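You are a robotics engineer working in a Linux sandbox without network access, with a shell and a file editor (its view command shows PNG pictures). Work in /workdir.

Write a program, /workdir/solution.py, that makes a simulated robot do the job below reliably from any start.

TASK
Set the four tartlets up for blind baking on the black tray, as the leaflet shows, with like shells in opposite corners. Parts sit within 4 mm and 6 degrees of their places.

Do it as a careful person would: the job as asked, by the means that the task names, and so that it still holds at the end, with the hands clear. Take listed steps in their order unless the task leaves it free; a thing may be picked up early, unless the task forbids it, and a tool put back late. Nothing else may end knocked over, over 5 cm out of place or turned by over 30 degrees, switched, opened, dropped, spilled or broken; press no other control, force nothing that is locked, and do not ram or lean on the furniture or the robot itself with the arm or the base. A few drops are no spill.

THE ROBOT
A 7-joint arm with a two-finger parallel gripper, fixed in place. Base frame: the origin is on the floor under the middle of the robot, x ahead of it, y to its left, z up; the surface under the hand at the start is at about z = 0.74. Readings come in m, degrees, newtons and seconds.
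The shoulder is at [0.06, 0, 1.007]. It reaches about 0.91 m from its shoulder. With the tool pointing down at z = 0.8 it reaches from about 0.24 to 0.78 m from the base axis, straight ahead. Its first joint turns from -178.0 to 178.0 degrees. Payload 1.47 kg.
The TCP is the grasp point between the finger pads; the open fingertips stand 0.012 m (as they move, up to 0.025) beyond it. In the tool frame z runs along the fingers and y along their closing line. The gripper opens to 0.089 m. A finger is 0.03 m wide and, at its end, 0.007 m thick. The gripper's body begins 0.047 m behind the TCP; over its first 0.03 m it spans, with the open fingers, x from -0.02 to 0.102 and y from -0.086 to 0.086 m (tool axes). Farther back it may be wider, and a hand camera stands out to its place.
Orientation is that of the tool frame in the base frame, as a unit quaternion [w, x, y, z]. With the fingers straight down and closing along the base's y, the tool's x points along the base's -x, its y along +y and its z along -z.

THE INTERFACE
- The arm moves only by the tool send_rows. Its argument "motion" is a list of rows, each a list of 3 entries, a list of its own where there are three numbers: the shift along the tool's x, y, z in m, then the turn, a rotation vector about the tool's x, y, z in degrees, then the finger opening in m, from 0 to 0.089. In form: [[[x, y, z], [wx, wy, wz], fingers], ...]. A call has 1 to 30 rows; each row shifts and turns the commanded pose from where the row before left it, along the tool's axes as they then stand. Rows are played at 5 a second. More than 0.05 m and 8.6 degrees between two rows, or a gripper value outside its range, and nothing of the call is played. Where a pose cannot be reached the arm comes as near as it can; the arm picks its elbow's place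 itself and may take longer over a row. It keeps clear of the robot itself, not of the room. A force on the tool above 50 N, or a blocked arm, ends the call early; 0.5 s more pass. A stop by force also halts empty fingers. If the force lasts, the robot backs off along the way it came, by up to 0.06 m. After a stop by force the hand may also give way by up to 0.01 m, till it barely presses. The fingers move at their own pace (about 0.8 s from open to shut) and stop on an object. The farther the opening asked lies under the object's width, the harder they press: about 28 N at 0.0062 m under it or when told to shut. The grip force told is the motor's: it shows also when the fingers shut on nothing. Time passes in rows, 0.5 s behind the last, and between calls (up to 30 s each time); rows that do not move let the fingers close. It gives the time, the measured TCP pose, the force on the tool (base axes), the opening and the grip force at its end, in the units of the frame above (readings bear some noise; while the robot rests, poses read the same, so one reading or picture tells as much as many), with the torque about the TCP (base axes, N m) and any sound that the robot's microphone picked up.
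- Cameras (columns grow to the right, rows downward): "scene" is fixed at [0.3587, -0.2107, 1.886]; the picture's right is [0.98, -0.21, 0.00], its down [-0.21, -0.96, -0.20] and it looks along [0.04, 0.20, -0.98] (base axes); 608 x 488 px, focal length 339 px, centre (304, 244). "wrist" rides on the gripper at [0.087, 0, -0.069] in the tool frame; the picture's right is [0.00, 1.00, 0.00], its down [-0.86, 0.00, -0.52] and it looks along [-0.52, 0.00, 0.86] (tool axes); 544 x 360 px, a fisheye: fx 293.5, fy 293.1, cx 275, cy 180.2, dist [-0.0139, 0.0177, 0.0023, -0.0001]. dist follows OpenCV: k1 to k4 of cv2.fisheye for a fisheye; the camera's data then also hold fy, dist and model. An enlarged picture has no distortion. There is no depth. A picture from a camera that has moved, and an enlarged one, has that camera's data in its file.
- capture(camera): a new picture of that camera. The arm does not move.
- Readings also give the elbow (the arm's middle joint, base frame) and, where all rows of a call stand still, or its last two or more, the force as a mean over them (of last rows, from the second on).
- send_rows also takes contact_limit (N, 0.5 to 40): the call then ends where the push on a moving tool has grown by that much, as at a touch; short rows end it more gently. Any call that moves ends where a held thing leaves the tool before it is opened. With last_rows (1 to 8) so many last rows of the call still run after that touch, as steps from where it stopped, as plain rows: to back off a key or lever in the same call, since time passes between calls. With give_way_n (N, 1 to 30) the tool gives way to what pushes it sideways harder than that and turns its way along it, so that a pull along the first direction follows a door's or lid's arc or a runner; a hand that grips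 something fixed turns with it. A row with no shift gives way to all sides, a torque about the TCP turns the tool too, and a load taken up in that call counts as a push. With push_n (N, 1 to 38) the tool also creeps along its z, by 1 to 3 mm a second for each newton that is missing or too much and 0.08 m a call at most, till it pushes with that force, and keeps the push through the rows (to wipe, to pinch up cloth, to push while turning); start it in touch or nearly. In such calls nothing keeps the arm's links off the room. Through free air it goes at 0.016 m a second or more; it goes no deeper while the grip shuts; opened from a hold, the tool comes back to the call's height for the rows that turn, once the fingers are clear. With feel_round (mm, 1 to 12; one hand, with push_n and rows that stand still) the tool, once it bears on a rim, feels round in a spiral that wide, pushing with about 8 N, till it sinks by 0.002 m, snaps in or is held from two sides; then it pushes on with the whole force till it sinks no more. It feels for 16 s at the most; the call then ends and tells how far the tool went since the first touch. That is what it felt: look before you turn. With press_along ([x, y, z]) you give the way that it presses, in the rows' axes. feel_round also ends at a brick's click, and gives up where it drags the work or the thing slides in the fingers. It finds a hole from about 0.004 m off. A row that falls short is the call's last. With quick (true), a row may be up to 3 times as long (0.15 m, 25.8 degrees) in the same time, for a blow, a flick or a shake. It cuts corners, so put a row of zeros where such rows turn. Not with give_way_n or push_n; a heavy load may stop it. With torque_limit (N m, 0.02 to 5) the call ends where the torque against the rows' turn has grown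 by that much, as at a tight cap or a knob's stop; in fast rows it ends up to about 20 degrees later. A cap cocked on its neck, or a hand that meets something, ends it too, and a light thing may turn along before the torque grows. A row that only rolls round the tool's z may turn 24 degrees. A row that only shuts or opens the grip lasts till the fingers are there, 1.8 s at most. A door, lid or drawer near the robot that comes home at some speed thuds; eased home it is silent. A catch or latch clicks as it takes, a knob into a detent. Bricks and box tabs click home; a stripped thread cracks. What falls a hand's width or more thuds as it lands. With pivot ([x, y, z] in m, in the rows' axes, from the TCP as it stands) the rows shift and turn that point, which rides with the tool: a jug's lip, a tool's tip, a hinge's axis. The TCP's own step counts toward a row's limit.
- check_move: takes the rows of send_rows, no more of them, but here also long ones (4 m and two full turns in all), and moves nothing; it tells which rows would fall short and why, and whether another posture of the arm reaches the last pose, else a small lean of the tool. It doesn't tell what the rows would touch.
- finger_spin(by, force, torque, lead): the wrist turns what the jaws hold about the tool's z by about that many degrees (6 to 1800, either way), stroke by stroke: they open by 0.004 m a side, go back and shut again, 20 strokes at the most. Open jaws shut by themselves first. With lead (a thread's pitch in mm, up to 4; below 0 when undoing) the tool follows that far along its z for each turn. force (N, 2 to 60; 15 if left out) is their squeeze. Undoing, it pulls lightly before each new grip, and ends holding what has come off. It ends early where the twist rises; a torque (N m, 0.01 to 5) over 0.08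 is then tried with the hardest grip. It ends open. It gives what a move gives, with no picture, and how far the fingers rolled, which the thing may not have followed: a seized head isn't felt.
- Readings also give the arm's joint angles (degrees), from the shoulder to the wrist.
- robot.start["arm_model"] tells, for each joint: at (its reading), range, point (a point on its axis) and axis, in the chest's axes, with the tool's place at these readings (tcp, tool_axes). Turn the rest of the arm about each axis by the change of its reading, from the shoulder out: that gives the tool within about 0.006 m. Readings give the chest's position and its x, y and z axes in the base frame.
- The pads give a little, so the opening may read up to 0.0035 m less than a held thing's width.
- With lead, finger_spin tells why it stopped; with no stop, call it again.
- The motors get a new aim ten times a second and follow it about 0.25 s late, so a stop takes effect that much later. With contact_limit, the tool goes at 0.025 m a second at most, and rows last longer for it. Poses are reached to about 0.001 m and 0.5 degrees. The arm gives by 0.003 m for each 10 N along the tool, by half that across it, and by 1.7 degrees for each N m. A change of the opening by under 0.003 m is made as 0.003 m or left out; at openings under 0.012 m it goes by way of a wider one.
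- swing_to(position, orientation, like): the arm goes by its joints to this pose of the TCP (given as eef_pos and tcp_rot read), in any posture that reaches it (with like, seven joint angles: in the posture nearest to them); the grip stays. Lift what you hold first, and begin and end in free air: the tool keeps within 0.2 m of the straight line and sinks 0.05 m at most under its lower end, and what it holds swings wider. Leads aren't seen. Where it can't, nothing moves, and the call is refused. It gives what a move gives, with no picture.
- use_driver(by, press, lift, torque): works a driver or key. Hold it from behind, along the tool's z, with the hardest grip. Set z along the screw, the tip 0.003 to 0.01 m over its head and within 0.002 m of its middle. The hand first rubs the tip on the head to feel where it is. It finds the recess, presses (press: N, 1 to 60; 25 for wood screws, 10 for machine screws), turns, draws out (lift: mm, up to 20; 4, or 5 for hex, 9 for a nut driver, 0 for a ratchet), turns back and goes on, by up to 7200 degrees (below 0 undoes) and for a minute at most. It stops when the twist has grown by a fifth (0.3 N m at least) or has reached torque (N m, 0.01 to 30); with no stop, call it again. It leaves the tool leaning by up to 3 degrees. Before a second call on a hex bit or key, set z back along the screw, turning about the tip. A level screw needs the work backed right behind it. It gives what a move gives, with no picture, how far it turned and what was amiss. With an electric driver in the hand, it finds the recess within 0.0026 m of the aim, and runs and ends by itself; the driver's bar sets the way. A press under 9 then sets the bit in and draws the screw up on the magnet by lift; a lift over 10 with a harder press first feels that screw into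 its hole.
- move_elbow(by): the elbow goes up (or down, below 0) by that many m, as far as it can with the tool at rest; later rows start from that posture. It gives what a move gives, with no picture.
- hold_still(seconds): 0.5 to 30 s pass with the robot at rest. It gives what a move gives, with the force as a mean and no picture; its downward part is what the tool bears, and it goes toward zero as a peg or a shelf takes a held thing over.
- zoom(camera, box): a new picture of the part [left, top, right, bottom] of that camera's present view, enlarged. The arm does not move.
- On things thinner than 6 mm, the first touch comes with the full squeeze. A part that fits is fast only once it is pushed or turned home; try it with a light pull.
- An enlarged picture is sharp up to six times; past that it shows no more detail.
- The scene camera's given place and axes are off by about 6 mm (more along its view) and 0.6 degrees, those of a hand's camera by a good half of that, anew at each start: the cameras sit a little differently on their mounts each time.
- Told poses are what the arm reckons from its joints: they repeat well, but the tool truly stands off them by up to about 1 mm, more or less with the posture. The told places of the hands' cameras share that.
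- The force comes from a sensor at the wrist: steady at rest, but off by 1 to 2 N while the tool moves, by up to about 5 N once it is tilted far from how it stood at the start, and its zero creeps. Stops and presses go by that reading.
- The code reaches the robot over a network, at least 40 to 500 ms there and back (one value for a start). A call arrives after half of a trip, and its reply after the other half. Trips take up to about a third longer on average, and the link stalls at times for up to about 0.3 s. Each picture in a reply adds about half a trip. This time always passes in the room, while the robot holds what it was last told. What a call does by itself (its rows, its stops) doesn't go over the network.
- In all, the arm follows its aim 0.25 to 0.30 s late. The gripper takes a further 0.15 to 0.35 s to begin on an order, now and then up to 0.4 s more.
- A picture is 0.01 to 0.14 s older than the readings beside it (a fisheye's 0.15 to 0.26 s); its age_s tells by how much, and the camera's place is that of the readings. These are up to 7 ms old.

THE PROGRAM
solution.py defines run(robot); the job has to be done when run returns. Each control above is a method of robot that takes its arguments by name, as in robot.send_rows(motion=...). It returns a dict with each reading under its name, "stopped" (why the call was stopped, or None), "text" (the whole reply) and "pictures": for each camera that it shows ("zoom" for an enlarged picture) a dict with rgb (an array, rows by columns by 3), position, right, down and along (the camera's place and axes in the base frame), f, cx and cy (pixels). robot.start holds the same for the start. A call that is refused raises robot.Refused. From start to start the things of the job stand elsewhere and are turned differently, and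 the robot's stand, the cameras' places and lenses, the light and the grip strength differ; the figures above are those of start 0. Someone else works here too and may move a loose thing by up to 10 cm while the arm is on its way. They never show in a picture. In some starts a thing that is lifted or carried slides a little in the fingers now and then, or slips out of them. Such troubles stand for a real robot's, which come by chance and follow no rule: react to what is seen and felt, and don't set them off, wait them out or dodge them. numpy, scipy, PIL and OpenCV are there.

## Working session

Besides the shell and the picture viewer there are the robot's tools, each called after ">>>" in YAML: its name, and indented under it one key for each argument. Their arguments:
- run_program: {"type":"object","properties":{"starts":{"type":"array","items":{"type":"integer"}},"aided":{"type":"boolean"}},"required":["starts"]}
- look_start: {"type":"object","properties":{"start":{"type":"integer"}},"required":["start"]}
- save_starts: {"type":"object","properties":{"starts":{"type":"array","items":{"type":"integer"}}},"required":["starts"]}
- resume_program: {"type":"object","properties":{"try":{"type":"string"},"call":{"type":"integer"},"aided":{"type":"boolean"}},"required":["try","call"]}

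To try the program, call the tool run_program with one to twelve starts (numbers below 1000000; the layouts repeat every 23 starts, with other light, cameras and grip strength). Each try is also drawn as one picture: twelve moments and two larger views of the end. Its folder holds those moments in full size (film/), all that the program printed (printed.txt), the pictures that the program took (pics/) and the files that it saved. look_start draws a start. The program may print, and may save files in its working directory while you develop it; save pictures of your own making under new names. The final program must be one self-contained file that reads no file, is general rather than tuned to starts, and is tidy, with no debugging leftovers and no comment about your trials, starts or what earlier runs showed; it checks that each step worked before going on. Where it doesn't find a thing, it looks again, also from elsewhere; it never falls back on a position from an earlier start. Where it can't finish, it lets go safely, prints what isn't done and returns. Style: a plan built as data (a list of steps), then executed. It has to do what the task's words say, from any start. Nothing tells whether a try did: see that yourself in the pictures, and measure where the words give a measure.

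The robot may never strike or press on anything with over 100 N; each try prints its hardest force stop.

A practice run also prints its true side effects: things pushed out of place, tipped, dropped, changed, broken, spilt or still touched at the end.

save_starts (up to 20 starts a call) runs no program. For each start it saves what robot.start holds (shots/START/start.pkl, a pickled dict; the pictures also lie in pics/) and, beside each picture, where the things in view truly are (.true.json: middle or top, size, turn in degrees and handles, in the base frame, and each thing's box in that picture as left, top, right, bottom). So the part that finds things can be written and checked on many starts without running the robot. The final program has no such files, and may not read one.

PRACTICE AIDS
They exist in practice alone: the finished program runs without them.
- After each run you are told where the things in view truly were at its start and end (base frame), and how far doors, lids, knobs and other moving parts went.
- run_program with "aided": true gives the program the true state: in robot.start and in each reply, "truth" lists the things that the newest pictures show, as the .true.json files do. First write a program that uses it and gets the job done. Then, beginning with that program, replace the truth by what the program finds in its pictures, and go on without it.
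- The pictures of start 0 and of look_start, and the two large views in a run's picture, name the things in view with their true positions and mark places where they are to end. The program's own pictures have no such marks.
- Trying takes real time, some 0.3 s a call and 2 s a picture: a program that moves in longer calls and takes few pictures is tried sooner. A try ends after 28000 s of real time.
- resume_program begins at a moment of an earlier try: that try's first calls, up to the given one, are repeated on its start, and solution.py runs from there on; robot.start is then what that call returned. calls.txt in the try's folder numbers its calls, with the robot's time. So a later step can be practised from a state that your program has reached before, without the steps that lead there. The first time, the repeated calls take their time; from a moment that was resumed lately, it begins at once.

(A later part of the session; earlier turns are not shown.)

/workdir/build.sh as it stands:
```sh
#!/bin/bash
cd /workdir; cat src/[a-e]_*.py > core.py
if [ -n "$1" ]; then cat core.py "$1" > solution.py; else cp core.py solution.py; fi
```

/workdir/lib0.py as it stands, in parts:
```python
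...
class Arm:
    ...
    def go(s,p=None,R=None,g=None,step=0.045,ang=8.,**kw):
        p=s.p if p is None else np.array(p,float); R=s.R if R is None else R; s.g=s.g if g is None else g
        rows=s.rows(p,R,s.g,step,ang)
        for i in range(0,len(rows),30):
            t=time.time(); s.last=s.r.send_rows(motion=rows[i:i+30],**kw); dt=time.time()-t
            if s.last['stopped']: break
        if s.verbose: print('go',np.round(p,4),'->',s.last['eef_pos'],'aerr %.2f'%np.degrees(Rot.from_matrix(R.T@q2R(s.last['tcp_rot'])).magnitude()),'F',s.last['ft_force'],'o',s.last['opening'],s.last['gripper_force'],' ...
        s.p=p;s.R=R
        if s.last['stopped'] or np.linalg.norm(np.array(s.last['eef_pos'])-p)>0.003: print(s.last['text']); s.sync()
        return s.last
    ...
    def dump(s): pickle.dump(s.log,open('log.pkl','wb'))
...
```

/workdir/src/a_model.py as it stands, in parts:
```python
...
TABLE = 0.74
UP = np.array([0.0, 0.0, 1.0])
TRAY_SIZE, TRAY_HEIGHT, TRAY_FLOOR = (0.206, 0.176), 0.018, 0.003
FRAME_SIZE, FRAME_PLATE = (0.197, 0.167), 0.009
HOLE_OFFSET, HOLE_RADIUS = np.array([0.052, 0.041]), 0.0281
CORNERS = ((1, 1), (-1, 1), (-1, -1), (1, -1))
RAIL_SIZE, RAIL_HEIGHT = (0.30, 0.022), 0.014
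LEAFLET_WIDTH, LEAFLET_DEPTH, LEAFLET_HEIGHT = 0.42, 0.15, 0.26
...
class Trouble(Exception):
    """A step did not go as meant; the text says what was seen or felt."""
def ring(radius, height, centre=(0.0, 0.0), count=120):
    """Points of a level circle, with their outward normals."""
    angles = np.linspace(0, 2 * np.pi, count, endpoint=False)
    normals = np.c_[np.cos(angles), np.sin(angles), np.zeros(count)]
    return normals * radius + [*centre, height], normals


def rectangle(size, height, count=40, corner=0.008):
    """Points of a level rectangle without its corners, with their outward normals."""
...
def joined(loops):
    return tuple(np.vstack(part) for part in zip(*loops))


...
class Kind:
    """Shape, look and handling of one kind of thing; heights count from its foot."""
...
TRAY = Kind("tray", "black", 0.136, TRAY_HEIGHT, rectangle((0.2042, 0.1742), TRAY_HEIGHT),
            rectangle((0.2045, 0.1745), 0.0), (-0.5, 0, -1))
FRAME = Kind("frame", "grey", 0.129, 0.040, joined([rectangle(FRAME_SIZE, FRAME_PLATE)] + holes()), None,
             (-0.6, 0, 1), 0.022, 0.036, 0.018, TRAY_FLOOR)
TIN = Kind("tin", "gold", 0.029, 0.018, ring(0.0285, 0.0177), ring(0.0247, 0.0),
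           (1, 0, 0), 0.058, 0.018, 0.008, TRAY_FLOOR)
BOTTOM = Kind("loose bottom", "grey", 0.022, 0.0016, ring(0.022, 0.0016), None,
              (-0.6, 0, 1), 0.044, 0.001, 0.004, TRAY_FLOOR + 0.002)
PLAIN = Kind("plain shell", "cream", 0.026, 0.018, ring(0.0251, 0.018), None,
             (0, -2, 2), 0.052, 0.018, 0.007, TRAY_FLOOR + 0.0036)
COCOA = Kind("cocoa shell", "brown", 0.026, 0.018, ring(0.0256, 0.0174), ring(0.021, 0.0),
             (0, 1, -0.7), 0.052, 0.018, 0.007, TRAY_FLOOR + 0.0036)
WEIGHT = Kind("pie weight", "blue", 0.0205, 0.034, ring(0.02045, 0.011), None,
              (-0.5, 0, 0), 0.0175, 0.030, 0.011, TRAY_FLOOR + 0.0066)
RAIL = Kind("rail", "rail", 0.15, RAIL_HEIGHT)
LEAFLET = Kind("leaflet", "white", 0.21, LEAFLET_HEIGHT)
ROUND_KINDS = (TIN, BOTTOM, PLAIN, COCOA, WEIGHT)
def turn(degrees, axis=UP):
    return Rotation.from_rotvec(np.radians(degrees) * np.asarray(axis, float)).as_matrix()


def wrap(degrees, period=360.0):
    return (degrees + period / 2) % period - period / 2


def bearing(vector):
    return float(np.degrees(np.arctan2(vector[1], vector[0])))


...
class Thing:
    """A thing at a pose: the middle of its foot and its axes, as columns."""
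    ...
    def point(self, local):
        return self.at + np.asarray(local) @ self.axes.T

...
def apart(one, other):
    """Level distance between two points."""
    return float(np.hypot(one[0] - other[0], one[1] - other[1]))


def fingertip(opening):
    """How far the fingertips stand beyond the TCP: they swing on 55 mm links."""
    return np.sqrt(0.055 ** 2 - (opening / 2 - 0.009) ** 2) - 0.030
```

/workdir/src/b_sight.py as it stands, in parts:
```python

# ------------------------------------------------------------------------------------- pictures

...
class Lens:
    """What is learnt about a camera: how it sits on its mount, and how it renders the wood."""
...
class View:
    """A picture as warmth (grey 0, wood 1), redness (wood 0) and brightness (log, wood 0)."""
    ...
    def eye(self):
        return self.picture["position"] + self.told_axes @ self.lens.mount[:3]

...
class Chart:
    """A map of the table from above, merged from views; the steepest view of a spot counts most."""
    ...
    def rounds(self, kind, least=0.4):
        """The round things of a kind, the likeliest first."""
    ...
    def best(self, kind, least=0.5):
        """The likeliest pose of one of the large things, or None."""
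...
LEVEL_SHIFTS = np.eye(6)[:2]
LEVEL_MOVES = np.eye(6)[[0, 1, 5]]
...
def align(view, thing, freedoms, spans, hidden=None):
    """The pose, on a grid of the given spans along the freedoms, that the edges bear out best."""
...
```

View /workdir/tmp/a.png

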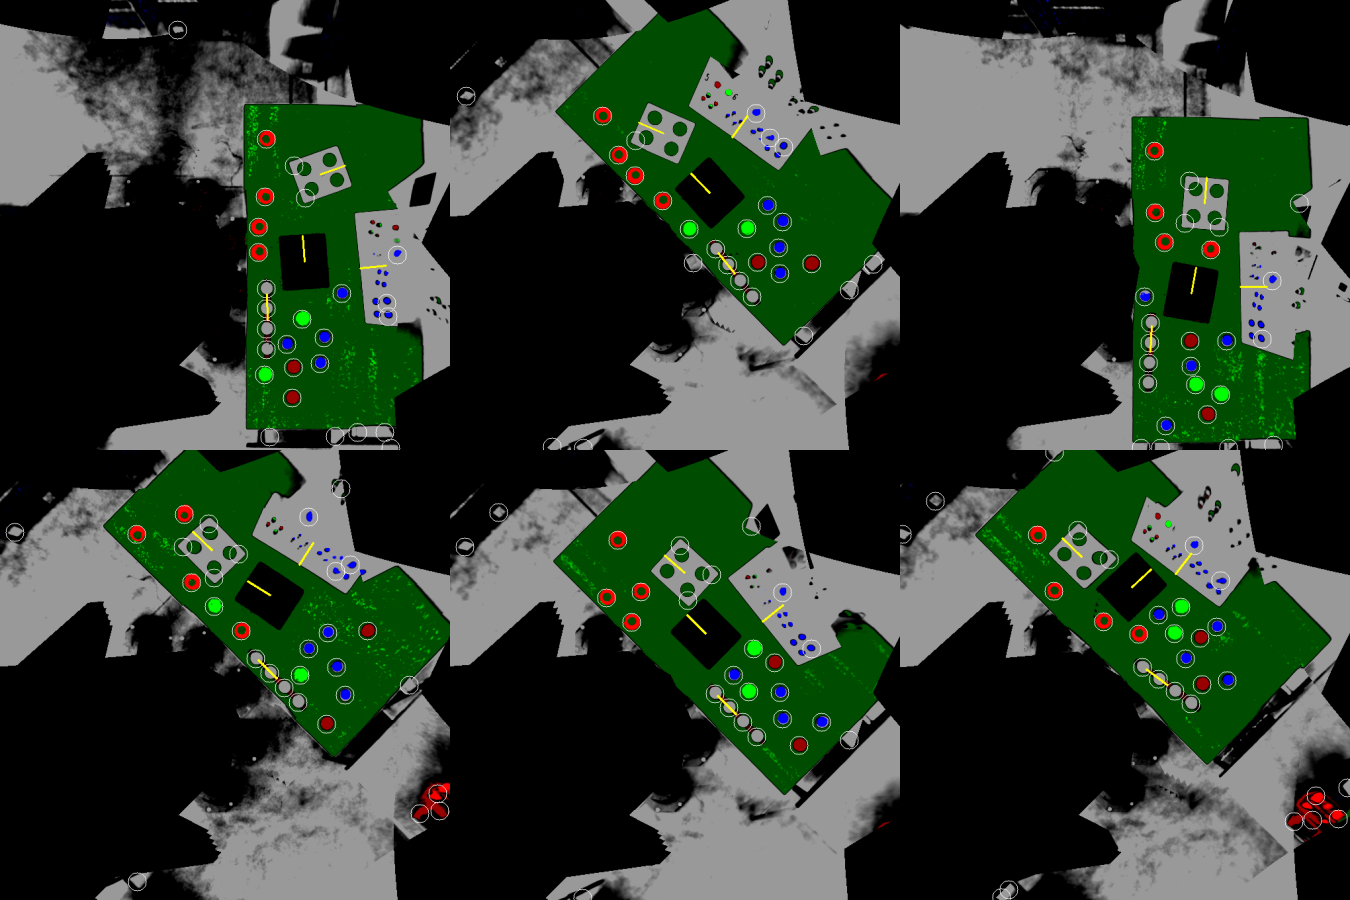

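```bash
cd /workdir; cat > src/c_hand.py <<'EOF'


# ------------------------------------------------------------------------------------- the hand

SHOULDER = np.array([0.06, 0.0, 1.007])
ARM_LENGTH, WRIST_LENGTH, WRIST_OFFSET = 0.6488, 0.247, 0.076
WIDE = 0.088


@dataclass(frozen=True)
class Pose:
    """A pose of the TCP with a level closing line. The camera's side faces yaw; the fingers lean that way."""
    at: np.ndarray
    yaw: float
    lean: float = 0.0

    @property
    def axes(self):
        return turn(self.yaw) @ np.diag([1.0, -1.0, -1.0]) @ turn(self.lean, (0, 1, 0))

    @property
    def twist(self):
        """The yaw as the last joint sees it."""
        return wrap(self.yaw - bearing(self.at - SHOULDER))

    def shifted(self, shift):
        return replace(self, at=self.at + shift)

    def backed(self, distance):
        return self.shifted(-distance * self.axes[:, 2])

    def towards(self, goal, share):
        at = self.at + share * (goal.at - self.at)
        swing = wrap(bearing(goal.at - SHOULDER) - bearing(self.at - SHOULDER)) + goal.twist - self.twist
        return Pose(at, self.yaw + share * swing, self.lean + share * (goal.lean - self.lean))

    def spare_reach(self):
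        fingers = self.axes[:, 2]
        wrist = self.at - WRIST_LENGTH * fingers - SHOULDER
        along = wrist @ fingers
        return ARM_LENGTH - np.hypot(along, np.linalg.norm(wrist - along * fingers) - WRIST_OFFSET)

    def clearance(self, points, opening):
        """The least distance from the hand to the points."""
        tip, half = fingertip(opening), opening / 2
        boxes = np.array([
            [(-0.015, half, tip - 0.02), (0.015, half + 0.008, tip)],
            [(-0.016, half, -0.047), (0.016, half + 0.02, tip - 0.02)],
            [(-0.02, 0.0, -0.047), (0.02, 0.075, -0.03)],
            [(-0.02, 0.0, -0.077), (0.102, 0.086, -0.047)],
            [(-0.04, 0.0, -0.15), (0.12, 0.086, -0.077)],
            [(-0.06, 0.0, -0.31), (0.06, 0.07, -0.15)]])
        local = (points - self.at) @ self.axes
        local[:, 1] = abs(local[:, 1])
        gaps = np.maximum(boxes[:, None, 0] - local, local - boxes[:, None, 1])
        return float(np.min(np.linalg.norm(np.maximum(gaps, 0), axis=2) + np.minimum(gaps.max(axis=2), 0)))


class Hand:
    """Moves the tool between poses and takes its pictures."""

    def __init__(self, robot):
        self.robot, self.reading, self.asked = robot, robot.start, WIDE
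        self.lens = None

    @property
    def tool(self):
        w, x, y, z = self.reading["tcp_rot"]
        return Thing(None, np.array(self.reading["eef_pos"], float), Rotation.from_quat([x, y, z, w]).as_matrix())

    @property
    def pose(self):
        tool = self.tool
        yaw = bearing(tool.axes[:, 1]) + 90
        outward = turn(yaw)[:, 0]
        return Pose(tool.at, yaw, float(np.degrees(np.arctan2(tool.axes[:, 2] @ outward, -tool.axes[2, 2]))))

    @property
    def opening(self):
        return self.reading["opening"]

    @property
    def gripping(self):
        return self.reading["gripper_force"] > 3 and self.opening > self.asked + 0.0005 and self.opening > 0.001

    def send(self, rows, **options):
        """Plays the rows; gives why they were stopped, if they were."""
        for first in range(0, len(rows), 30):
            self.reading = self.robot.send_rows(motion=rows[first:first + 30], **options)
            if self.reading["stopped"]:
                return self.reading["stopped"]
        return None

    def rows(self, path, pace):
        """Rows through the poses of the path, each leg eased in and out, and a last one to settle."""
        tool, start = self.tool, self.pose
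        at, axes, rows = tool.at, tool.axes, []
        for goal in path:
            angle = np.hypot(start.towards(goal, 1).yaw - start.yaw, goal.lean - start.lean)
            count = int(np.ceil(1.3 * max(np.linalg.norm(goal.at - start.at) / pace, angle / 7.5, 0.1)))
            speeds = np.minimum(np.minimum(np.arange(count), np.arange(count)[::-1]) + 1, max(count / 4, 1))
            for share in np.cumsum(speeds) / speeds.sum():
                pose = start.towards(goal, share)
                spin = Rotation.from_matrix(axes.T @ pose.axes).as_rotvec(degrees=True)
                rows.append([((pose.at - at) @ axes).tolist(), spin.tolist(), self.asked])
                at, axes = pose.at, pose.axes
            start = goal
        return rows + [[[0, 0, 0], [0, 0, 0], self.asked]]

    def move(self, *path, opening=None, pace=0.04):
        if opening is not None:
            self.asked = float(opening)
        stopped = self.send(self.rows(path, pace))
        if stopped or np.linalg.norm(self.tool.at - path[-1].at) > 0.004:
            raise Trouble(f"the hand did not arrive: {stopped or 'out of reach'}")

    def settle(self, goal):
        """Moves to a pose close by, to within the arm's finest step."""
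        for _ in range(3):
            self.move(goal, pace=0.02)
            if np.linalg.norm(self.tool.at - goal.at) < 0.0005:
                break

    def feel(self, goal, force=4.0, pace=0.004):
        """Moves slowly until something is touched; gives whether it was."""
        return self.send(self.rows([goal], pace), contact_limit=force) is not None

    def swing(self, goal):
        """Goes to a pose high over the table by the joints, into the upright posture of the arm."""
        x, y, z, w = Rotation.from_matrix(goal.axes).as_quat().tolist()
        like = [bearing(goal.at - SHOULDER), 0, 0, 120, 0, 60 - goal.lean, -goal.twist]
        self.reading = self.robot.swing_to(position=goal.at.tolist(), orientation=[w, x, y, z], like=like)
        self.send([[[0, 0, 0], [0, 0, 0], self.asked]])

    def fingers(self, opening):
        self.asked = float(opening)
        self.send([[[0, 0, 0], [0, 0, 0], self.asked]])

    def capture(self):
        return self.robot.capture(camera="wrist")["pictures"]["wrist"], self.tool, self.opening

    def look(self):
        picture, tool, opening = self.capture()
        return View(picture, self.lens, tool, opening)

    def look_at(self, *spheres):
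        """An enlarged view that takes in the spheres, each a middle and a radius."""
        start = self.robot.start
        wrist, first = start["pictures"]["wrist"], Hand(self.robot).tool
        axes = self.tool.axes @ first.axes.T @ np.array([wrist["right"], wrist["down"], wrist["along"]]).T
        eye, corners = self.tool.point(first.local(wrist["position"])), []
        for middle, radius in spheres:
            ray = (middle - eye) @ axes
            across = max(np.hypot(ray[0], ray[1]), 1e-9)
            pixel = ray[:2] / across * np.arctan2(across, ray[2]) * wrist["f"] + [wrist["cx"], wrist["cy"]]
            half = max(wrist["f"] * radius / np.linalg.norm(ray), 46)
            corners += [pixel - half, pixel + half]
        size = wrist["rgb"].shape[1::-1]
        low, high = np.clip(np.min(corners, axis=0), 0, size), np.clip(np.max(corners, axis=0), 0, size)
        if min(high - low) < 40:
            return self.look()
        picture = self.robot.zoom(camera="wrist", box=[int(v) for v in (*low, *high)])["pictures"]["zoom"]
        return View(picture, self.lens, self.tool, self.opening)
EOF
cat > dev.py <<'EOF'


# ---- development wrapper (not part of the final program)
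import pickle as _pickle, sys as _sys
class _Logged:
    def __init__(s, robot): s._r = robot; s.start = robot.start; s.Refused = robot.Refused; s.n = 0; s.out = open('trace.txt', 'w'); s.truth = None; s.last = robot.start
    def __getattr__(s, name):
        f = getattr(s._r, name)
        def call(**kw):
            r = f(**kw); s.n += 1
            if 'truth' in r: s.truth = r['truth']
            if 'eef_pos' in r:
                s.last = r
                o = {k: v for k, v in kw.items() if k != 'motion'}
                s.out.write(f"{s.n} {_sys._getframe(2).f_code.co_name} {name} {len(kw.get('motion', []))} {o if name == 'send_rows' else ''} t{r['time_s']} p{r['eef_pos']} F{r['ft_force']} o{r['opening']} g{r['gripper_force']} q{[int(q) for q in r['joint angles']]} {r['stopped'] or ''} {[l for l in r['text'].splitlines() if 'sound' in l or 'hear' in l] or ''}\n")
            else: s.out.write(f"{s.n} {name}\n")
            s.out.flush()
            return r
        return call
_LOG = []; _ROBOT = None
def note(*a):
    _ROBOT.out.write('   # ' + ' '.join(str(np.round(x, 4)) if isinstance(x, (np.ndarray, float)) else str(x) for x in a) + '\n'); _ROBOT.out.flush()
_view_init = View.__init__
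def _init(self, picture, lens, tool=None, opening=None):
    _view_init(self, picture, lens, tool, opening); self.number = len(_LOG)
    p = dict(picture); p['rgb'] = cv2.imencode('.png', p['rgb'])[1]
    _LOG.append(dict(picture=p, wood=lens.wood, mount=lens.mount.copy(), tool=tool and (tool.at, tool.axes), opening=opening, call=_ROBOT.n, truth=_ROBOT.truth, fits=[]))
    note('view', self.number)
View.__init__ = _init
_refine = refine
def refine(view, thing, freedoms, hidden=None):
    t, q = _refine(view, thing, freedoms, hidden)
    _LOG[view.number]['fits'].append(([k for k, v in globals().items() if v is t.kind][0], t.at, t.axes, len(freedoms), q, _sys._getframe(2).f_code.co_name))
    note('fit', view.number, t.kind.name, len(freedoms), t.at, 'yaw %.1f tilt %.1f q %.2f' % (t.yaw, t.tilt, q))
    return t, q
_run = run
def run(robot):
    global _ROBOT
    _ROBOT = _Logged(robot)
    try: _run(_ROBOT)
    finally: _pickle.dump(_LOG, open('views.pkl', 'wb'))
EOF
cat > src/d_job.py <<'EOF'


# -------------------------------------------------------------------------------------- the job

HOLE = Kind("hole", "black", HOLE_RADIUS, 0.0, (ring(HOLE_RADIUS, 0.0)), None, (0, 0, -1))
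ROUND_MOVES = np.eye(6)[:5]
HOVER = 0.06
CARRY = 0.055


def obstacle_points(thing):
    kind = thing.kind
    if kind is LEAFLET:
        rise, across = np.meshgrid(np.linspace(0, 1, 20), np.linspace(-0.5, 0.5, 28) * LEAFLET_WIDTH)
        face = np.dstack([rise * LEAFLET_DEPTH, across, rise * LEAFLET_HEIGHT]).reshape(-1, 3)
        return thing.point(face)
    if kind is RAIL:
        loops = [rectangle(RAIL_SIZE, RAIL_HEIGHT, 40, 0)]
    elif kind is TRAY:
        loops = [rectangle(TRAY_SIZE, TRAY_HEIGHT, 24, 0)]
    elif kind is FRAME:
        loops = [rectangle(FRAME_SIZE, FRAME_PLATE, 24, 0), ring(0.011, kind.height, count=8)]
    elif kind is WEIGHT:
        loops = [ring(kind.radius, 0.012, count=16), ring(0.009, kind.height, count=8)]
    else:
        loops = [ring(kind.radius, kind.height, count=20)]
    return thing.point(joined(loops)[0])


def grasp_pose(thing, yaw, lean):
    kind = thing.kind
    room = {WEIGHT: 0.015, FRAME: 0.022, BOTTOM: 0.012}.get(kind, 0.0155)
    bite = min(kind.bite, (room - 0.015 * abs(np.sin(np.radians(lean)))) / np.cos(np.radians(lean)))
    return Pose(thing.point(UP * kind.grip_height), yaw, lean).backed(fingertip(kind.grip_width) - bite)


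def approach_opening(kind):
    return kind.grip_width + (0.02 if kind in (FRAME, WEIGHT) else 0.012)


class Job:
    def __init__(self, robot):
        self.hand = Hand(robot)
        self.loose, self.fixtures, self.tray, self.placed = [], [], None, {}

    def obstacles(self, but=None):
        things = self.loose + self.fixtures + [self.tray] + list(self.placed.values())
        return np.vstack([obstacle_points(thing) for thing in things if thing is not but])

    def survey(self):
        hand, shots = self.hand, []
        headings = [-45, -10, 25, 60, 95]
        for heading in headings:
            hand.swing(Pose(SHOULDER + turn(heading) @ [0.5, 0, 0.113], heading, 35))
            shots.append(hand.capture())
        hand.lens = hand.lens or Lens([shot[0] for shot in shots])
        self.overview = [View(picture, hand.lens, tool, opening) for picture, tool, opening in shots]
        self.take_stock()
        hand.swing(Pose(SHOULDER + turn(bearing(self.tray.at - SHOULDER)) @ [0.45, 0, -0.05], bearing(self.tray.at - SHOULDER)))

    def take_stock(self):
        fine, coarse = (Chart(self.overview, (0.35, 0.15), 0.78, cell) for cell in (0.0025, 0.005))
        self.tray, frame, rail, leaflet = (coarse.best(kind) for kind in (TRAY, FRAME, RAIL, LEAFLET))
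        self.fixtures, self.loose = [rail, leaflet], [frame]
        for kind, count in zip(ROUND_KINDS, (4, 4, 2, 2, 4)):
            self.loose += fine.rounds(kind, 0.6)[:count]
        for thing in self.loose:
            if thing.kind is BOTTOM:
                thing.at[2] += RAIL_HEIGHT

    def travel(self, goal, opening=None, pace=0.04):
        start = self.hand.pose
        height = max(min(start.at[2], goal.at[2]), TABLE + 0.085)
        path = [pose.shifted(UP * (height - pose.at[2])) for pose in (start, goal) if pose.at[2] < height - 0.002]
        self.hand.move(*path, goal, opening=opening, pace=pace)

    def fit_round(self, view, thing, freedoms=LEVEL_SHIFTS, span=0.006):
        thing = align(view, thing, LEVEL_SHIFTS, (span, span))
        return refine(view, thing, freedoms)

    def calibrate(self):
        hand = self.hand
        disc = min((t for t in self.loose if t.kind is BOTTOM), key=lambda t: abs(apart(t.at, SHOULDER) - 0.45))
        heading, fits = bearing(disc.at - SHOULDER), []
        for twist, height, aside in ((0, 0.15, 0.08), (-85, 0.15, 0), (-85, 0.05, 0), (0, 0.05, 0), (85, 0.05, 0), (85, 0.15, 0)):
            pose = Pose(disc.at + UP * height, heading + twist)
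            hand.move(pose.shifted(aside * pose.axes[:, 1]), opening=WIDE)
            view = hand.look_at((disc.at, 0.045))
            found = Chart([view], disc.at, 0.05, 0.001, disc.at[2] - TABLE).rounds(BOTTOM)[0]
            found.at[2] = disc.at[2]
            found, quality = self.fit_round(view, found, ROUND_MOVES)
            fits.append((view, view.pixels(found.point(BOTTOM.top[0][::10]))))

        def misfit(values):
            hand.lens.mount = values[:6]
            top = Thing(BOTTOM, np.array([*values[6:], disc.at[2]]))
            errors = []
            for view, pixels in fits:
                scale = view.picture["f"] / np.linalg.norm(top.at - view.eye)
                errors.append((view.pixels(top.point(BOTTOM.top[0][::10])) - pixels).ravel() / scale / 0.001)
            return np.r_[np.concatenate(errors), values[:3] / 0.004, values[3:6] / 0.007]
        result = least_squares(misfit, np.r_[np.zeros(6), disc.at[:2]], x_scale=1e-3)
        note("calibrated", result.x * 1000, np.sqrt(np.mean(misfit(result.x)[:-6] ** 2)))
        self.take_stock()

    def choose_grasp(self, thing, also=lambda pose: 0.0):
        points, heading = self.obstacles(thing), bearing(thing.at - SHOULDER)
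        points = points[np.linalg.norm(points - thing.at, axis=1) < 0.4]
        opening, options = approach_opening(thing.kind), []
        for twist in range(-130, 131, 10):
            for lean in range(0, 54, 3):
                pose = grasp_pose(thing, heading + twist, lean)
                way = [pose, pose.backed(0.02), pose.backed(HOVER), pose.shifted(UP * 0.03)]
                if min(p.spare_reach() for p in way) > 0.006:
                    gap = min(p.clearance(points, opening) for p in way)
                    options.append((abs(twist) / 30 + lean / 3 + 1500 * max(0.009 - gap, 0) + also(pose), gap, pose))
                    break
        cost, gap, pose = min(options, key=lambda option: option[0])
        note("grasp", thing.kind.name, pose.twist, pose.lean, gap)
        return pose

    def pick(self, thing, also=lambda pose: 0.0):
        hand, kind = self.hand, thing.kind
        grasp = self.choose_grasp(thing, also)
        if kind is FRAME:
            self.travel(grasp.backed(HOVER), WIDE)
            view = hand.look()
            found = align(view, thing, LEVEL_MOVES, (0.007, 0.007, 0.05))
            found, quality = refine(view, found, LEVEL_MOVES)
        else:
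            self.travel(grasp.backed(HOVER), approach_opening(kind))
            view = hand.look_at((thing.at + UP * 0.01, 0.05))
            found, quality = self.fit_round(view, thing)
        grasp = grasp_pose(found, grasp.yaw, grasp.lean)
        hand.move(grasp.backed(kind.height - kind.grip_height + kind.bite + 0.006), opening=approach_opening(kind), pace=0.02)
        if hand.feel(grasp):
            raise Trouble("touched")
        if kind is not FRAME:
            self.fit_round(hand.look_at((found.at + UP * 0.01, 0.04)), found)
        hand.fingers(kind.grip_width - 0.007)
        self.loose.remove(thing)
        tool = hand.tool
        held = Thing(kind, tool.local(found.at), tool.axes.T @ found.axes)
        hand.move(hand.pose.shifted(UP * 0.03), pace=0.015)
        return held

    def in_world(self, held):
        tool = self.hand.tool
        return Thing(held.kind, tool.point(held.at), tool.axes @ held.axes)

    def carrying(self, thing, foot, yaw):
        """The pose that brings the held thing upright to the foot point."""
        tool, pose = self.hand.tool, self.hand.pose
        axis = thing.axes[:, 2] @ tool.axes
        goal = Pose(foot, yaw, float(np.degrees(np.arctan2(axis[0], -axis[2]))))
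        return goal.shifted(-goal.axes @ tool.local(thing.at))

    def measure_tray(self):
        heading, fits = bearing(self.tray.at - SHOULDER), []
        for twist in (-60, 60):
            pose = Pose(self.tray.at + UP * 0.17, heading + twist)
            self.travel(pose.shifted(0.03 * pose.axes[:, 0]), WIDE)
            view = self.hand.look_at((self.tray.at, 0.15))
            fits.append(refine(view, align(view, self.tray, LEVEL_MOVES, (0.007, 0.007, 0.05)), LEVEL_MOVES)[0])
        self.tray = Thing(TRAY, np.mean([f.at for f in fits], axis=0), turn(fits[0].yaw + wrap(fits[1].yaw - fits[0].yaw) / 2))

    def set_frame(self):
        hand = self.hand
        self.measure_tray()
        frame = next(t for t in self.loose if t.kind is FRAME)
        swing = wrap(self.tray.yaw - frame.yaw, 180)
        held = self.pick(frame, lambda pose: abs(wrap(pose.yaw + swing - bearing(self.tray.at - SHOULDER))) / 25)
        yaw = hand.pose.yaw + swing
        self.travel(self.carrying(self.in_world(held), self.tray.at + UP * CARRY, yaw), pace=0.03)
        view = hand.look()
        frame, quality = refine(view, align(view, self.in_world(held), LEVEL_MOVES, (0.004, 0.004, 0.05)), np.eye(6))
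        goal = self.carrying(frame, self.tray.at + UP * TRAY_FLOOR, hand.pose.yaw + wrap(self.tray.yaw - frame.yaw, 180))
        hand.settle(goal.shifted(UP * 0.02))
        touched = hand.feel(goal.shifted(UP * -0.005))
        note("touch", touched, (hand.tool.at - goal.at) * 1000)
        hand.fingers(0.04)
        hand.move(hand.pose.shifted(UP * 0.12), opening=0.04)
        hand.fingers(WIDE)
        view = hand.look()
        frame = Thing(FRAME, self.tray.at + UP * TRAY_FLOOR, self.tray.axes)
        frame, quality = refine(view, align(view, frame, LEVEL_MOVES, (0.004, 0.004, 0.05)), np.eye(6))
        self.placed["frame"] = frame
        self.sockets = {c: Thing(HOLE, frame.point([*(HOLE_OFFSET * c), FRAME_PLATE])) for c in CORNERS}

    def set_round(self, kind, corner):
        hand, socket = self.hand, self.sockets[corner]
        thing = min((t for t in self.loose if t.kind is kind), key=lambda t: apart(t.at, SHOULDER))
        held = self.pick(thing)
        yaw = bearing(socket.at - SHOULDER) + np.clip(hand.pose.twist, -30, 30)
        seat = np.array([*socket.at[:2], TABLE + kind.seat])
        viewing = self.carrying(self.in_world(held), np.array([*seat[:2], TABLE + CARRY + 0.015]), yaw).shifted(-0.025 * turn(yaw)[:, 0])
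        self.travel(viewing, pace=0.03)
        thing = self.in_world(held)
        view = hand.look_at((thing.at + UP * 0.01, 0.04), (socket.at + UP * 0.01, 0.045))
        thing, quality = self.fit_round(view, thing, ROUND_MOVES, 0.003)
        note("held", hand.tool.local(thing.at) * 1000, held.at * 1000)
        socket, quality = self.fit_round(view, socket, span=0.004)
        seat = np.array([*socket.at[:2], TABLE + kind.seat])
        goal = self.carrying(thing, seat, yaw)
        hand.settle(goal.shifted(UP * 0.027))
        touched = hand.feel(goal.shifted(UP * -0.003), 3)
        note("touch", touched, (hand.tool.at - goal.at) * 1000)
        if touched and hand.tool.at[2] > goal.at[2] + 0.002:
            hand.move(hand.pose.shifted(UP * 0.001))
        hand.fingers(kind.grip_width + 0.006)
        hand.move(goal.shifted(UP * 0.04), viewing.shifted(0.015 * turn(yaw)[:, 0]))
        view = hand.look_at((seat + UP * 0.01, 0.045))
        thing, quality = self.fit_round(view, Thing(kind, seat), ROUND_MOVES, 0.003)
        self.placed[kind, corner] = thing
        if kind in (TIN, PLAIN, COCOA):
            self.sockets[corner] = self.fit_round(view, Thing(kind, seat), span=0.003)[0]


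def run(robot):
    job = Job(robot)
    job.survey()
    job.calibrate()
    job.set_frame()
    for kinds in ([TIN] * 4, [BOTTOM] * 4, [COCOA, PLAIN] * 2, [WEIGHT] * 4):
        for kind, corner in zip(kinds, CORNERS):
            job.set_round(kind, corner)
EOF
./build.sh dev.py
```

```text
(no output)
```

>>> run_program:
  starts: [1]
  aided: true

```text
start 1: the program ran to its end; ended at 550 s after 312 calls; force stops 0; side effects: tartlet shell2 broken; tartlet shell3 broken; picture: runs/007_start1/film.png
truly, at the start (base frame, m): baking tray middle [0.571, 0.082, 0.749], turned -90.0 degrees; tin frame middle [0.62, 0.368, 0.76], turned 146.0 degrees; fluted tin middle [0.394, 0.364, 0.749], turned 133.0 degrees; fluted tin middle [0.409, 0.237, 0.749], turned -50.0 degrees; fluted tin middle [0.405, 0.525, 0.749], turned 142.0 degrees; fluted tin middle [0.419, 0.111, 0.749], turned 150.0 degrees; loose bottom middle [0.373, -0.115, 0.755], turned -79.0 degrees; loose bottom middle [0.388, -0.19, 0.755], turned -79.0 degrees; loose bottom middle [0.402, -0.265, 0.755], turned -79.0 degrees; loose bottom middle [0.416, -0.339, 0.755], turned -79.0 degrees; plain tartlet shell middle [0.397, 0.008, 0.749], turned 143.0 degrees; cocoa tartlet shell middle [0.521, -0.188, 0.749], turned 171.0 degrees; cocoa tartlet shell middle [0.496, -0.314, 0.749], turned -99.0 degrees; plain tartlet shell middle [0.633, -0.251, 0.749], turned 85.0 degrees; pie weight middle [0.477, -0.098, 0.757], turned 78.0 degrees; pie weight middle [0.621, -0.135, 0.757], turned 35.0 degrees
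truly, at the end (base frame, m): baking tray middle [0.571, 0.082, 0.749], turned -90.0 degrees; tin frame middle [0.58, 0.083, 0.768], turned 90.0 degrees; fluted tin middle [0.621, 0.031, 0.754], turned 88.0 degrees; fluted tin middle [0.54, 0.031, 0.753], turned -80.0 degrees; fluted tin middle [0.622, 0.135, 0.754], turned 99.0 degrees; fluted tin middle [0.539, 0.135, 0.753], turned 147.0 degrees; loose bottom middle [0.621, 0.134, 0.747], turned -21.0 degrees; plain tartlet shell middle [0.54, 0.03, 0.756], turned 146.0 degrees; cocoa tartlet shell middle [0.54, 0.135, 0.756], turned -152.0 degrees; cocoa tartlet shell middle [0.621, 0.031, 0.757], turned -61.0 degrees; plain tartlet shell middle [0.622, 0.132, 0.757], turned 121.0 degrees; pie weight middle [0.54, 0.135, 0.773], turned 107.0 degrees; pie weight middle [0.539, 0.03, 0.768], turned 52.0 degrees; pie weight middle [0.621, 0.031, 0.77], turned 157.0 degrees; pie weight middle [0.621, 0.132, 0.768], turned 33.0 degrees; leaflet middle [0.843, -0.018, 0.873], turned -81.0 degrees
```

```bash
cd /workdir && wc -l src/*.py dev.py build.sh && cat build.sh dev.py && cat src/a_model.py
```

```text
  152 src/a_model.py
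  259 src/b_sight.py
  163 src/c_hand.py
  226 src/d_job.py
   41 dev.py
    3 build.sh
  844 total
#!/bin/bash
cd /workdir; cat src/[a-e]_*.py > core.py
if [ -n "$1" ]; then cat core.py "$1" > solution.py; else cp core.py solution.py; fi


# ---- development wrapper (not part of the final program)
import pickle as _pickle, sys as _sys
class _Logged:
    def __init__(s, robot): s._r = robot; s.start = robot.start; s.Refused = robot.Refused; s.n = 0; s.out = open('trace.txt', 'w'); s.truth = None; s.last = robot.start
    def __getattr__(s, name):
        f = getattr(s._r, name)
        def call(**kw):
            r = f(**kw); s.n += 1
            if 'truth' in r: s.truth = r['truth']
            if 'eef_pos' in r:
                s.last = r
                o = {k: v for k, v in kw.items() if k != 'motion'}
                s.out.write(f"{s.n} {_sys._getframe(2).f_code.co_name} {name} {len(kw.get('motion', []))} {o if name == 'send_rows' else ''} t{r['time_s']} p{r['eef_pos']} F{r['ft_force']} o{r['opening']} g{r['gripper_force']} q{[int(q) for q in r['joint angles']]} {r['stopped'] or ''} {[l for l in r['text'].splitlines() if 'sound' in l or 'hear' in l] or ''}\n")
            else: s.out.write(f"{s.n} {name}\n")
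            s.out.flush()
            return r
        return call
_LOG = []; _ROBOT = None
def note(*a):
    _ROBOT.out.write('   # ' + ' '.join(str(np.round(x, 4)) if isinstance(x, (np.ndarray, float)) else str(x) for x in a) + '\n'); _ROBOT.out.flush()
_view_init = View.__init__
def _init(self, picture, lens, tool=None, opening=None):
    _view_init(self, picture, lens, tool, opening); self.number = len(_LOG)
    p = dict(picture); p['rgb'] = cv2.imencode('.png', p['rgb'])[1]
    _LOG.append(dict(picture=p, wood=lens.wood, mount=lens.mount.copy(), tool=tool and (tool.at, tool.axes), opening=opening, call=_ROBOT.n, truth=_ROBOT.truth, fits=[]))
    note('view', self.number)
View.__init__ = _init
_refine = refine
def refine(view, thing, freedoms, hidden=None):
    t, q = _refine(view, thing, freedoms, hidden)
    _LOG[view.number]['fits'].append(([k for k, v in globals().items() if v is t.kind][0], t.at, t.axes, len(freedoms), q, _sys._getframe(2).f_code.co_name))
    note('fit', view.number, t.kind.name, len(freedoms), t.at, 'yaw %.1f tilt %.1f q %.2f' % (t.yaw, t.tilt, q))
    return t, q
_run = run
def run(robot):
    global _ROBOT
    _ROBOT = _Logged(robot)
    try: _run(_ROBOT)
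    finally: _pickle.dump(_LOG, open('views.pkl', 'wb'))
"""Sets four tartlets up for blind baking on the black tray.

The frame goes into the tray; then each of its corners gets a fluted tin, a loose bottom, a shell
and a pie weight. Everything is found with the wrist camera: roughly by its colour on a map of the
table, then exactly by fitting its outline to a close picture. Lengths are in m, angles in degrees.
"""
from dataclasses import dataclass, field, replace
from itertools import product

import cv2
import numpy as np
from scipy.optimize import least_squares
from scipy.spatial.transform import Rotation

# ------------------------------------------------------------------------------------ the things

TABLE = 0.74
UP = np.array([0.0, 0.0, 1.0])
TRAY_SIZE, TRAY_HEIGHT, TRAY_FLOOR = (0.206, 0.176), 0.018, 0.003
FRAME_SIZE, FRAME_PLATE = (0.197, 0.167), 0.009
HOLE_OFFSET, HOLE_RADIUS = np.array([0.052, 0.041]), 0.0281
CORNERS = ((1, 1), (-1, 1), (-1, -1), (1, -1))
RAIL_SIZE, RAIL_HEIGHT = (0.30, 0.022), 0.014
LEAFLET_WIDTH, LEAFLET_DEPTH, LEAFLET_HEIGHT = 0.42, 0.15, 0.26
FLUTES = 20


class Trouble(Exception):
    """A step did not go as meant; the text says what was seen or felt."""


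def ring(radius, height, centre=(0.0, 0.0), count=120):
    """Points of a level circle, with their outward normals."""
    angles = np.linspace(0, 2 * np.pi, count, endpoint=False)
    normals = np.c_[np.cos(angles), np.sin(angles), np.zeros(count)]
    return normals * radius + [*centre, height], normals


def rectangle(size, height, count=40, corner=0.008):
    """Points of a level rectangle without its corners, with their outward normals."""
    points, normals = [], []
    for axis, sign in product((0, 1), (1, -1)):
        side = np.full((count, 3), height, float)
        side[:, axis] = sign * size[axis] / 2
        side[:, 1 - axis] = np.linspace(-1, 1, count) * (size[1 - axis] / 2 - corner)
        points.append(side)
        normals.append(np.tile(sign * np.eye(3)[axis], (count, 1)))
    return np.vstack(points), np.vstack(normals)


def joined(loops):
    return tuple(np.vstack(part) for part in zip(*loops))


def holes():
    loops = [ring(HOLE_RADIUS, FRAME_PLATE, HOLE_OFFSET * corner, 60) for corner in CORNERS]
    return [(points, -normals) for points, normals in loops]


@dataclass(frozen=True, eq=False)
class Kind:
    """Shape, look and handling of one kind of thing; heights count from its foot."""
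    name: str
    colour: str
    radius: float
    height: float
    top: tuple = None           # the edge that shows all round from above
    foot: tuple = None          # if given, only the silhouette of the wall from foot to top is used
    contrast: tuple = None      # how warmth, redness and brightness rise from outside to inside
    grip_width: float = 0.0
    grip_height: float = 0.0
    bite: float = 0.0           # how far the fingertips reach below the grip height
    seat: float = 0.0           # height of its foot over the table when it is in its place


TRAY = Kind("tray", "black", 0.136, TRAY_HEIGHT, rectangle((0.2042, 0.1742), TRAY_HEIGHT),
            rectangle((0.2045, 0.1745), 0.0), (-0.5, 0, -1))
FRAME = Kind("frame", "grey", 0.129, 0.040, joined([rectangle(FRAME_SIZE, FRAME_PLATE)] + holes()), None,
             (-0.6, 0, 1), 0.022, 0.036, 0.018, TRAY_FLOOR)
TIN = Kind("tin", "gold", 0.029, 0.018, ring(0.0285, 0.0177), ring(0.0247, 0.0),
           (1, 0, 0), 0.058, 0.018, 0.008, TRAY_FLOOR)
BOTTOM = Kind("loose bottom", "grey", 0.022, 0.0016, ring(0.022, 0.0016), None,
              (-0.6, 0, 1), 0.044, 0.001, 0.004, TRAY_FLOOR + 0.002)
PLAIN = Kind("plain shell", "cream", 0.026, 0.018, ring(0.0251, 0.018), None,
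             (0, -2, 2), 0.052, 0.018, 0.007, TRAY_FLOOR + 0.0036)
COCOA = Kind("cocoa shell", "brown", 0.026, 0.018, ring(0.0256, 0.0174), ring(0.021, 0.0),
             (0, 1, -0.7), 0.052, 0.018, 0.007, TRAY_FLOOR + 0.0036)
WEIGHT = Kind("pie weight", "blue", 0.0205, 0.034, ring(0.02045, 0.011), None,
              (-0.5, 0, 0), 0.0175, 0.030, 0.011, TRAY_FLOOR + 0.0066)
RAIL = Kind("rail", "rail", 0.15, RAIL_HEIGHT)
LEAFLET = Kind("leaflet", "white", 0.21, LEAFLET_HEIGHT)
ROUND_KINDS = (TIN, BOTTOM, PLAIN, COCOA, WEIGHT)


def turn(degrees, axis=UP):
    return Rotation.from_rotvec(np.radians(degrees) * np.asarray(axis, float)).as_matrix()


def wrap(degrees, period=360.0):
    return (degrees + period / 2) % period - period / 2


def bearing(vector):
    return float(np.degrees(np.arctan2(vector[1], vector[0])))


@dataclass(eq=False)
class Thing:
    """A thing at a pose: the middle of its foot and its axes, as columns."""
    kind: Kind
    at: np.ndarray
    axes: np.ndarray = field(default_factory=lambda: np.eye(3))

    @property
    def yaw(self):
        return bearing(self.axes[:, 0])

    @property
    def tilt(self):
        return float(np.degrees(np.arccos(np.clip(self.axes[2, 2], -1, 1))))

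    def point(self, local):
        return self.at + np.asarray(local) @ self.axes.T

    def local(self, point):
        return (np.asarray(point) - self.at) @ self.axes

    def moved(self, change):
        """The thing shifted by change[:3] and turned by change[3:] (radians) about its top edge."""
        pivot = self.point(UP * self.kind.top[0][0, 2])
        spin = Rotation.from_rotvec(change[3:]).as_matrix()
        return Thing(self.kind, pivot + change[:3] + spin @ (self.at - pivot), spin @ self.axes)

    def outline(self, eye):
        """The edge points that show from the eye, in the thing's own axes, and their normals."""
        points, normals = self.kind.top
        if self.kind.foot is None:
            return points, normals
        feet = self.kind.foot[0]
        wall = np.cross(np.cross(UP, normals), points - feet)
        facing = np.sum(wall * (self.local(eye) - points), axis=1) > 0
        return np.where(facing[:, None], feet, points), normals


def apart(one, other):
    """Level distance between two points."""
    return float(np.hypot(one[0] - other[0], one[1] - other[1]))


def fingertip(opening):
    """How far the fingertips stand beyond the TCP: they swing on 55 mm links."""
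    return np.sqrt(0.055 ** 2 - (opening / 2 - 0.009) ** 2) - 0.030
```

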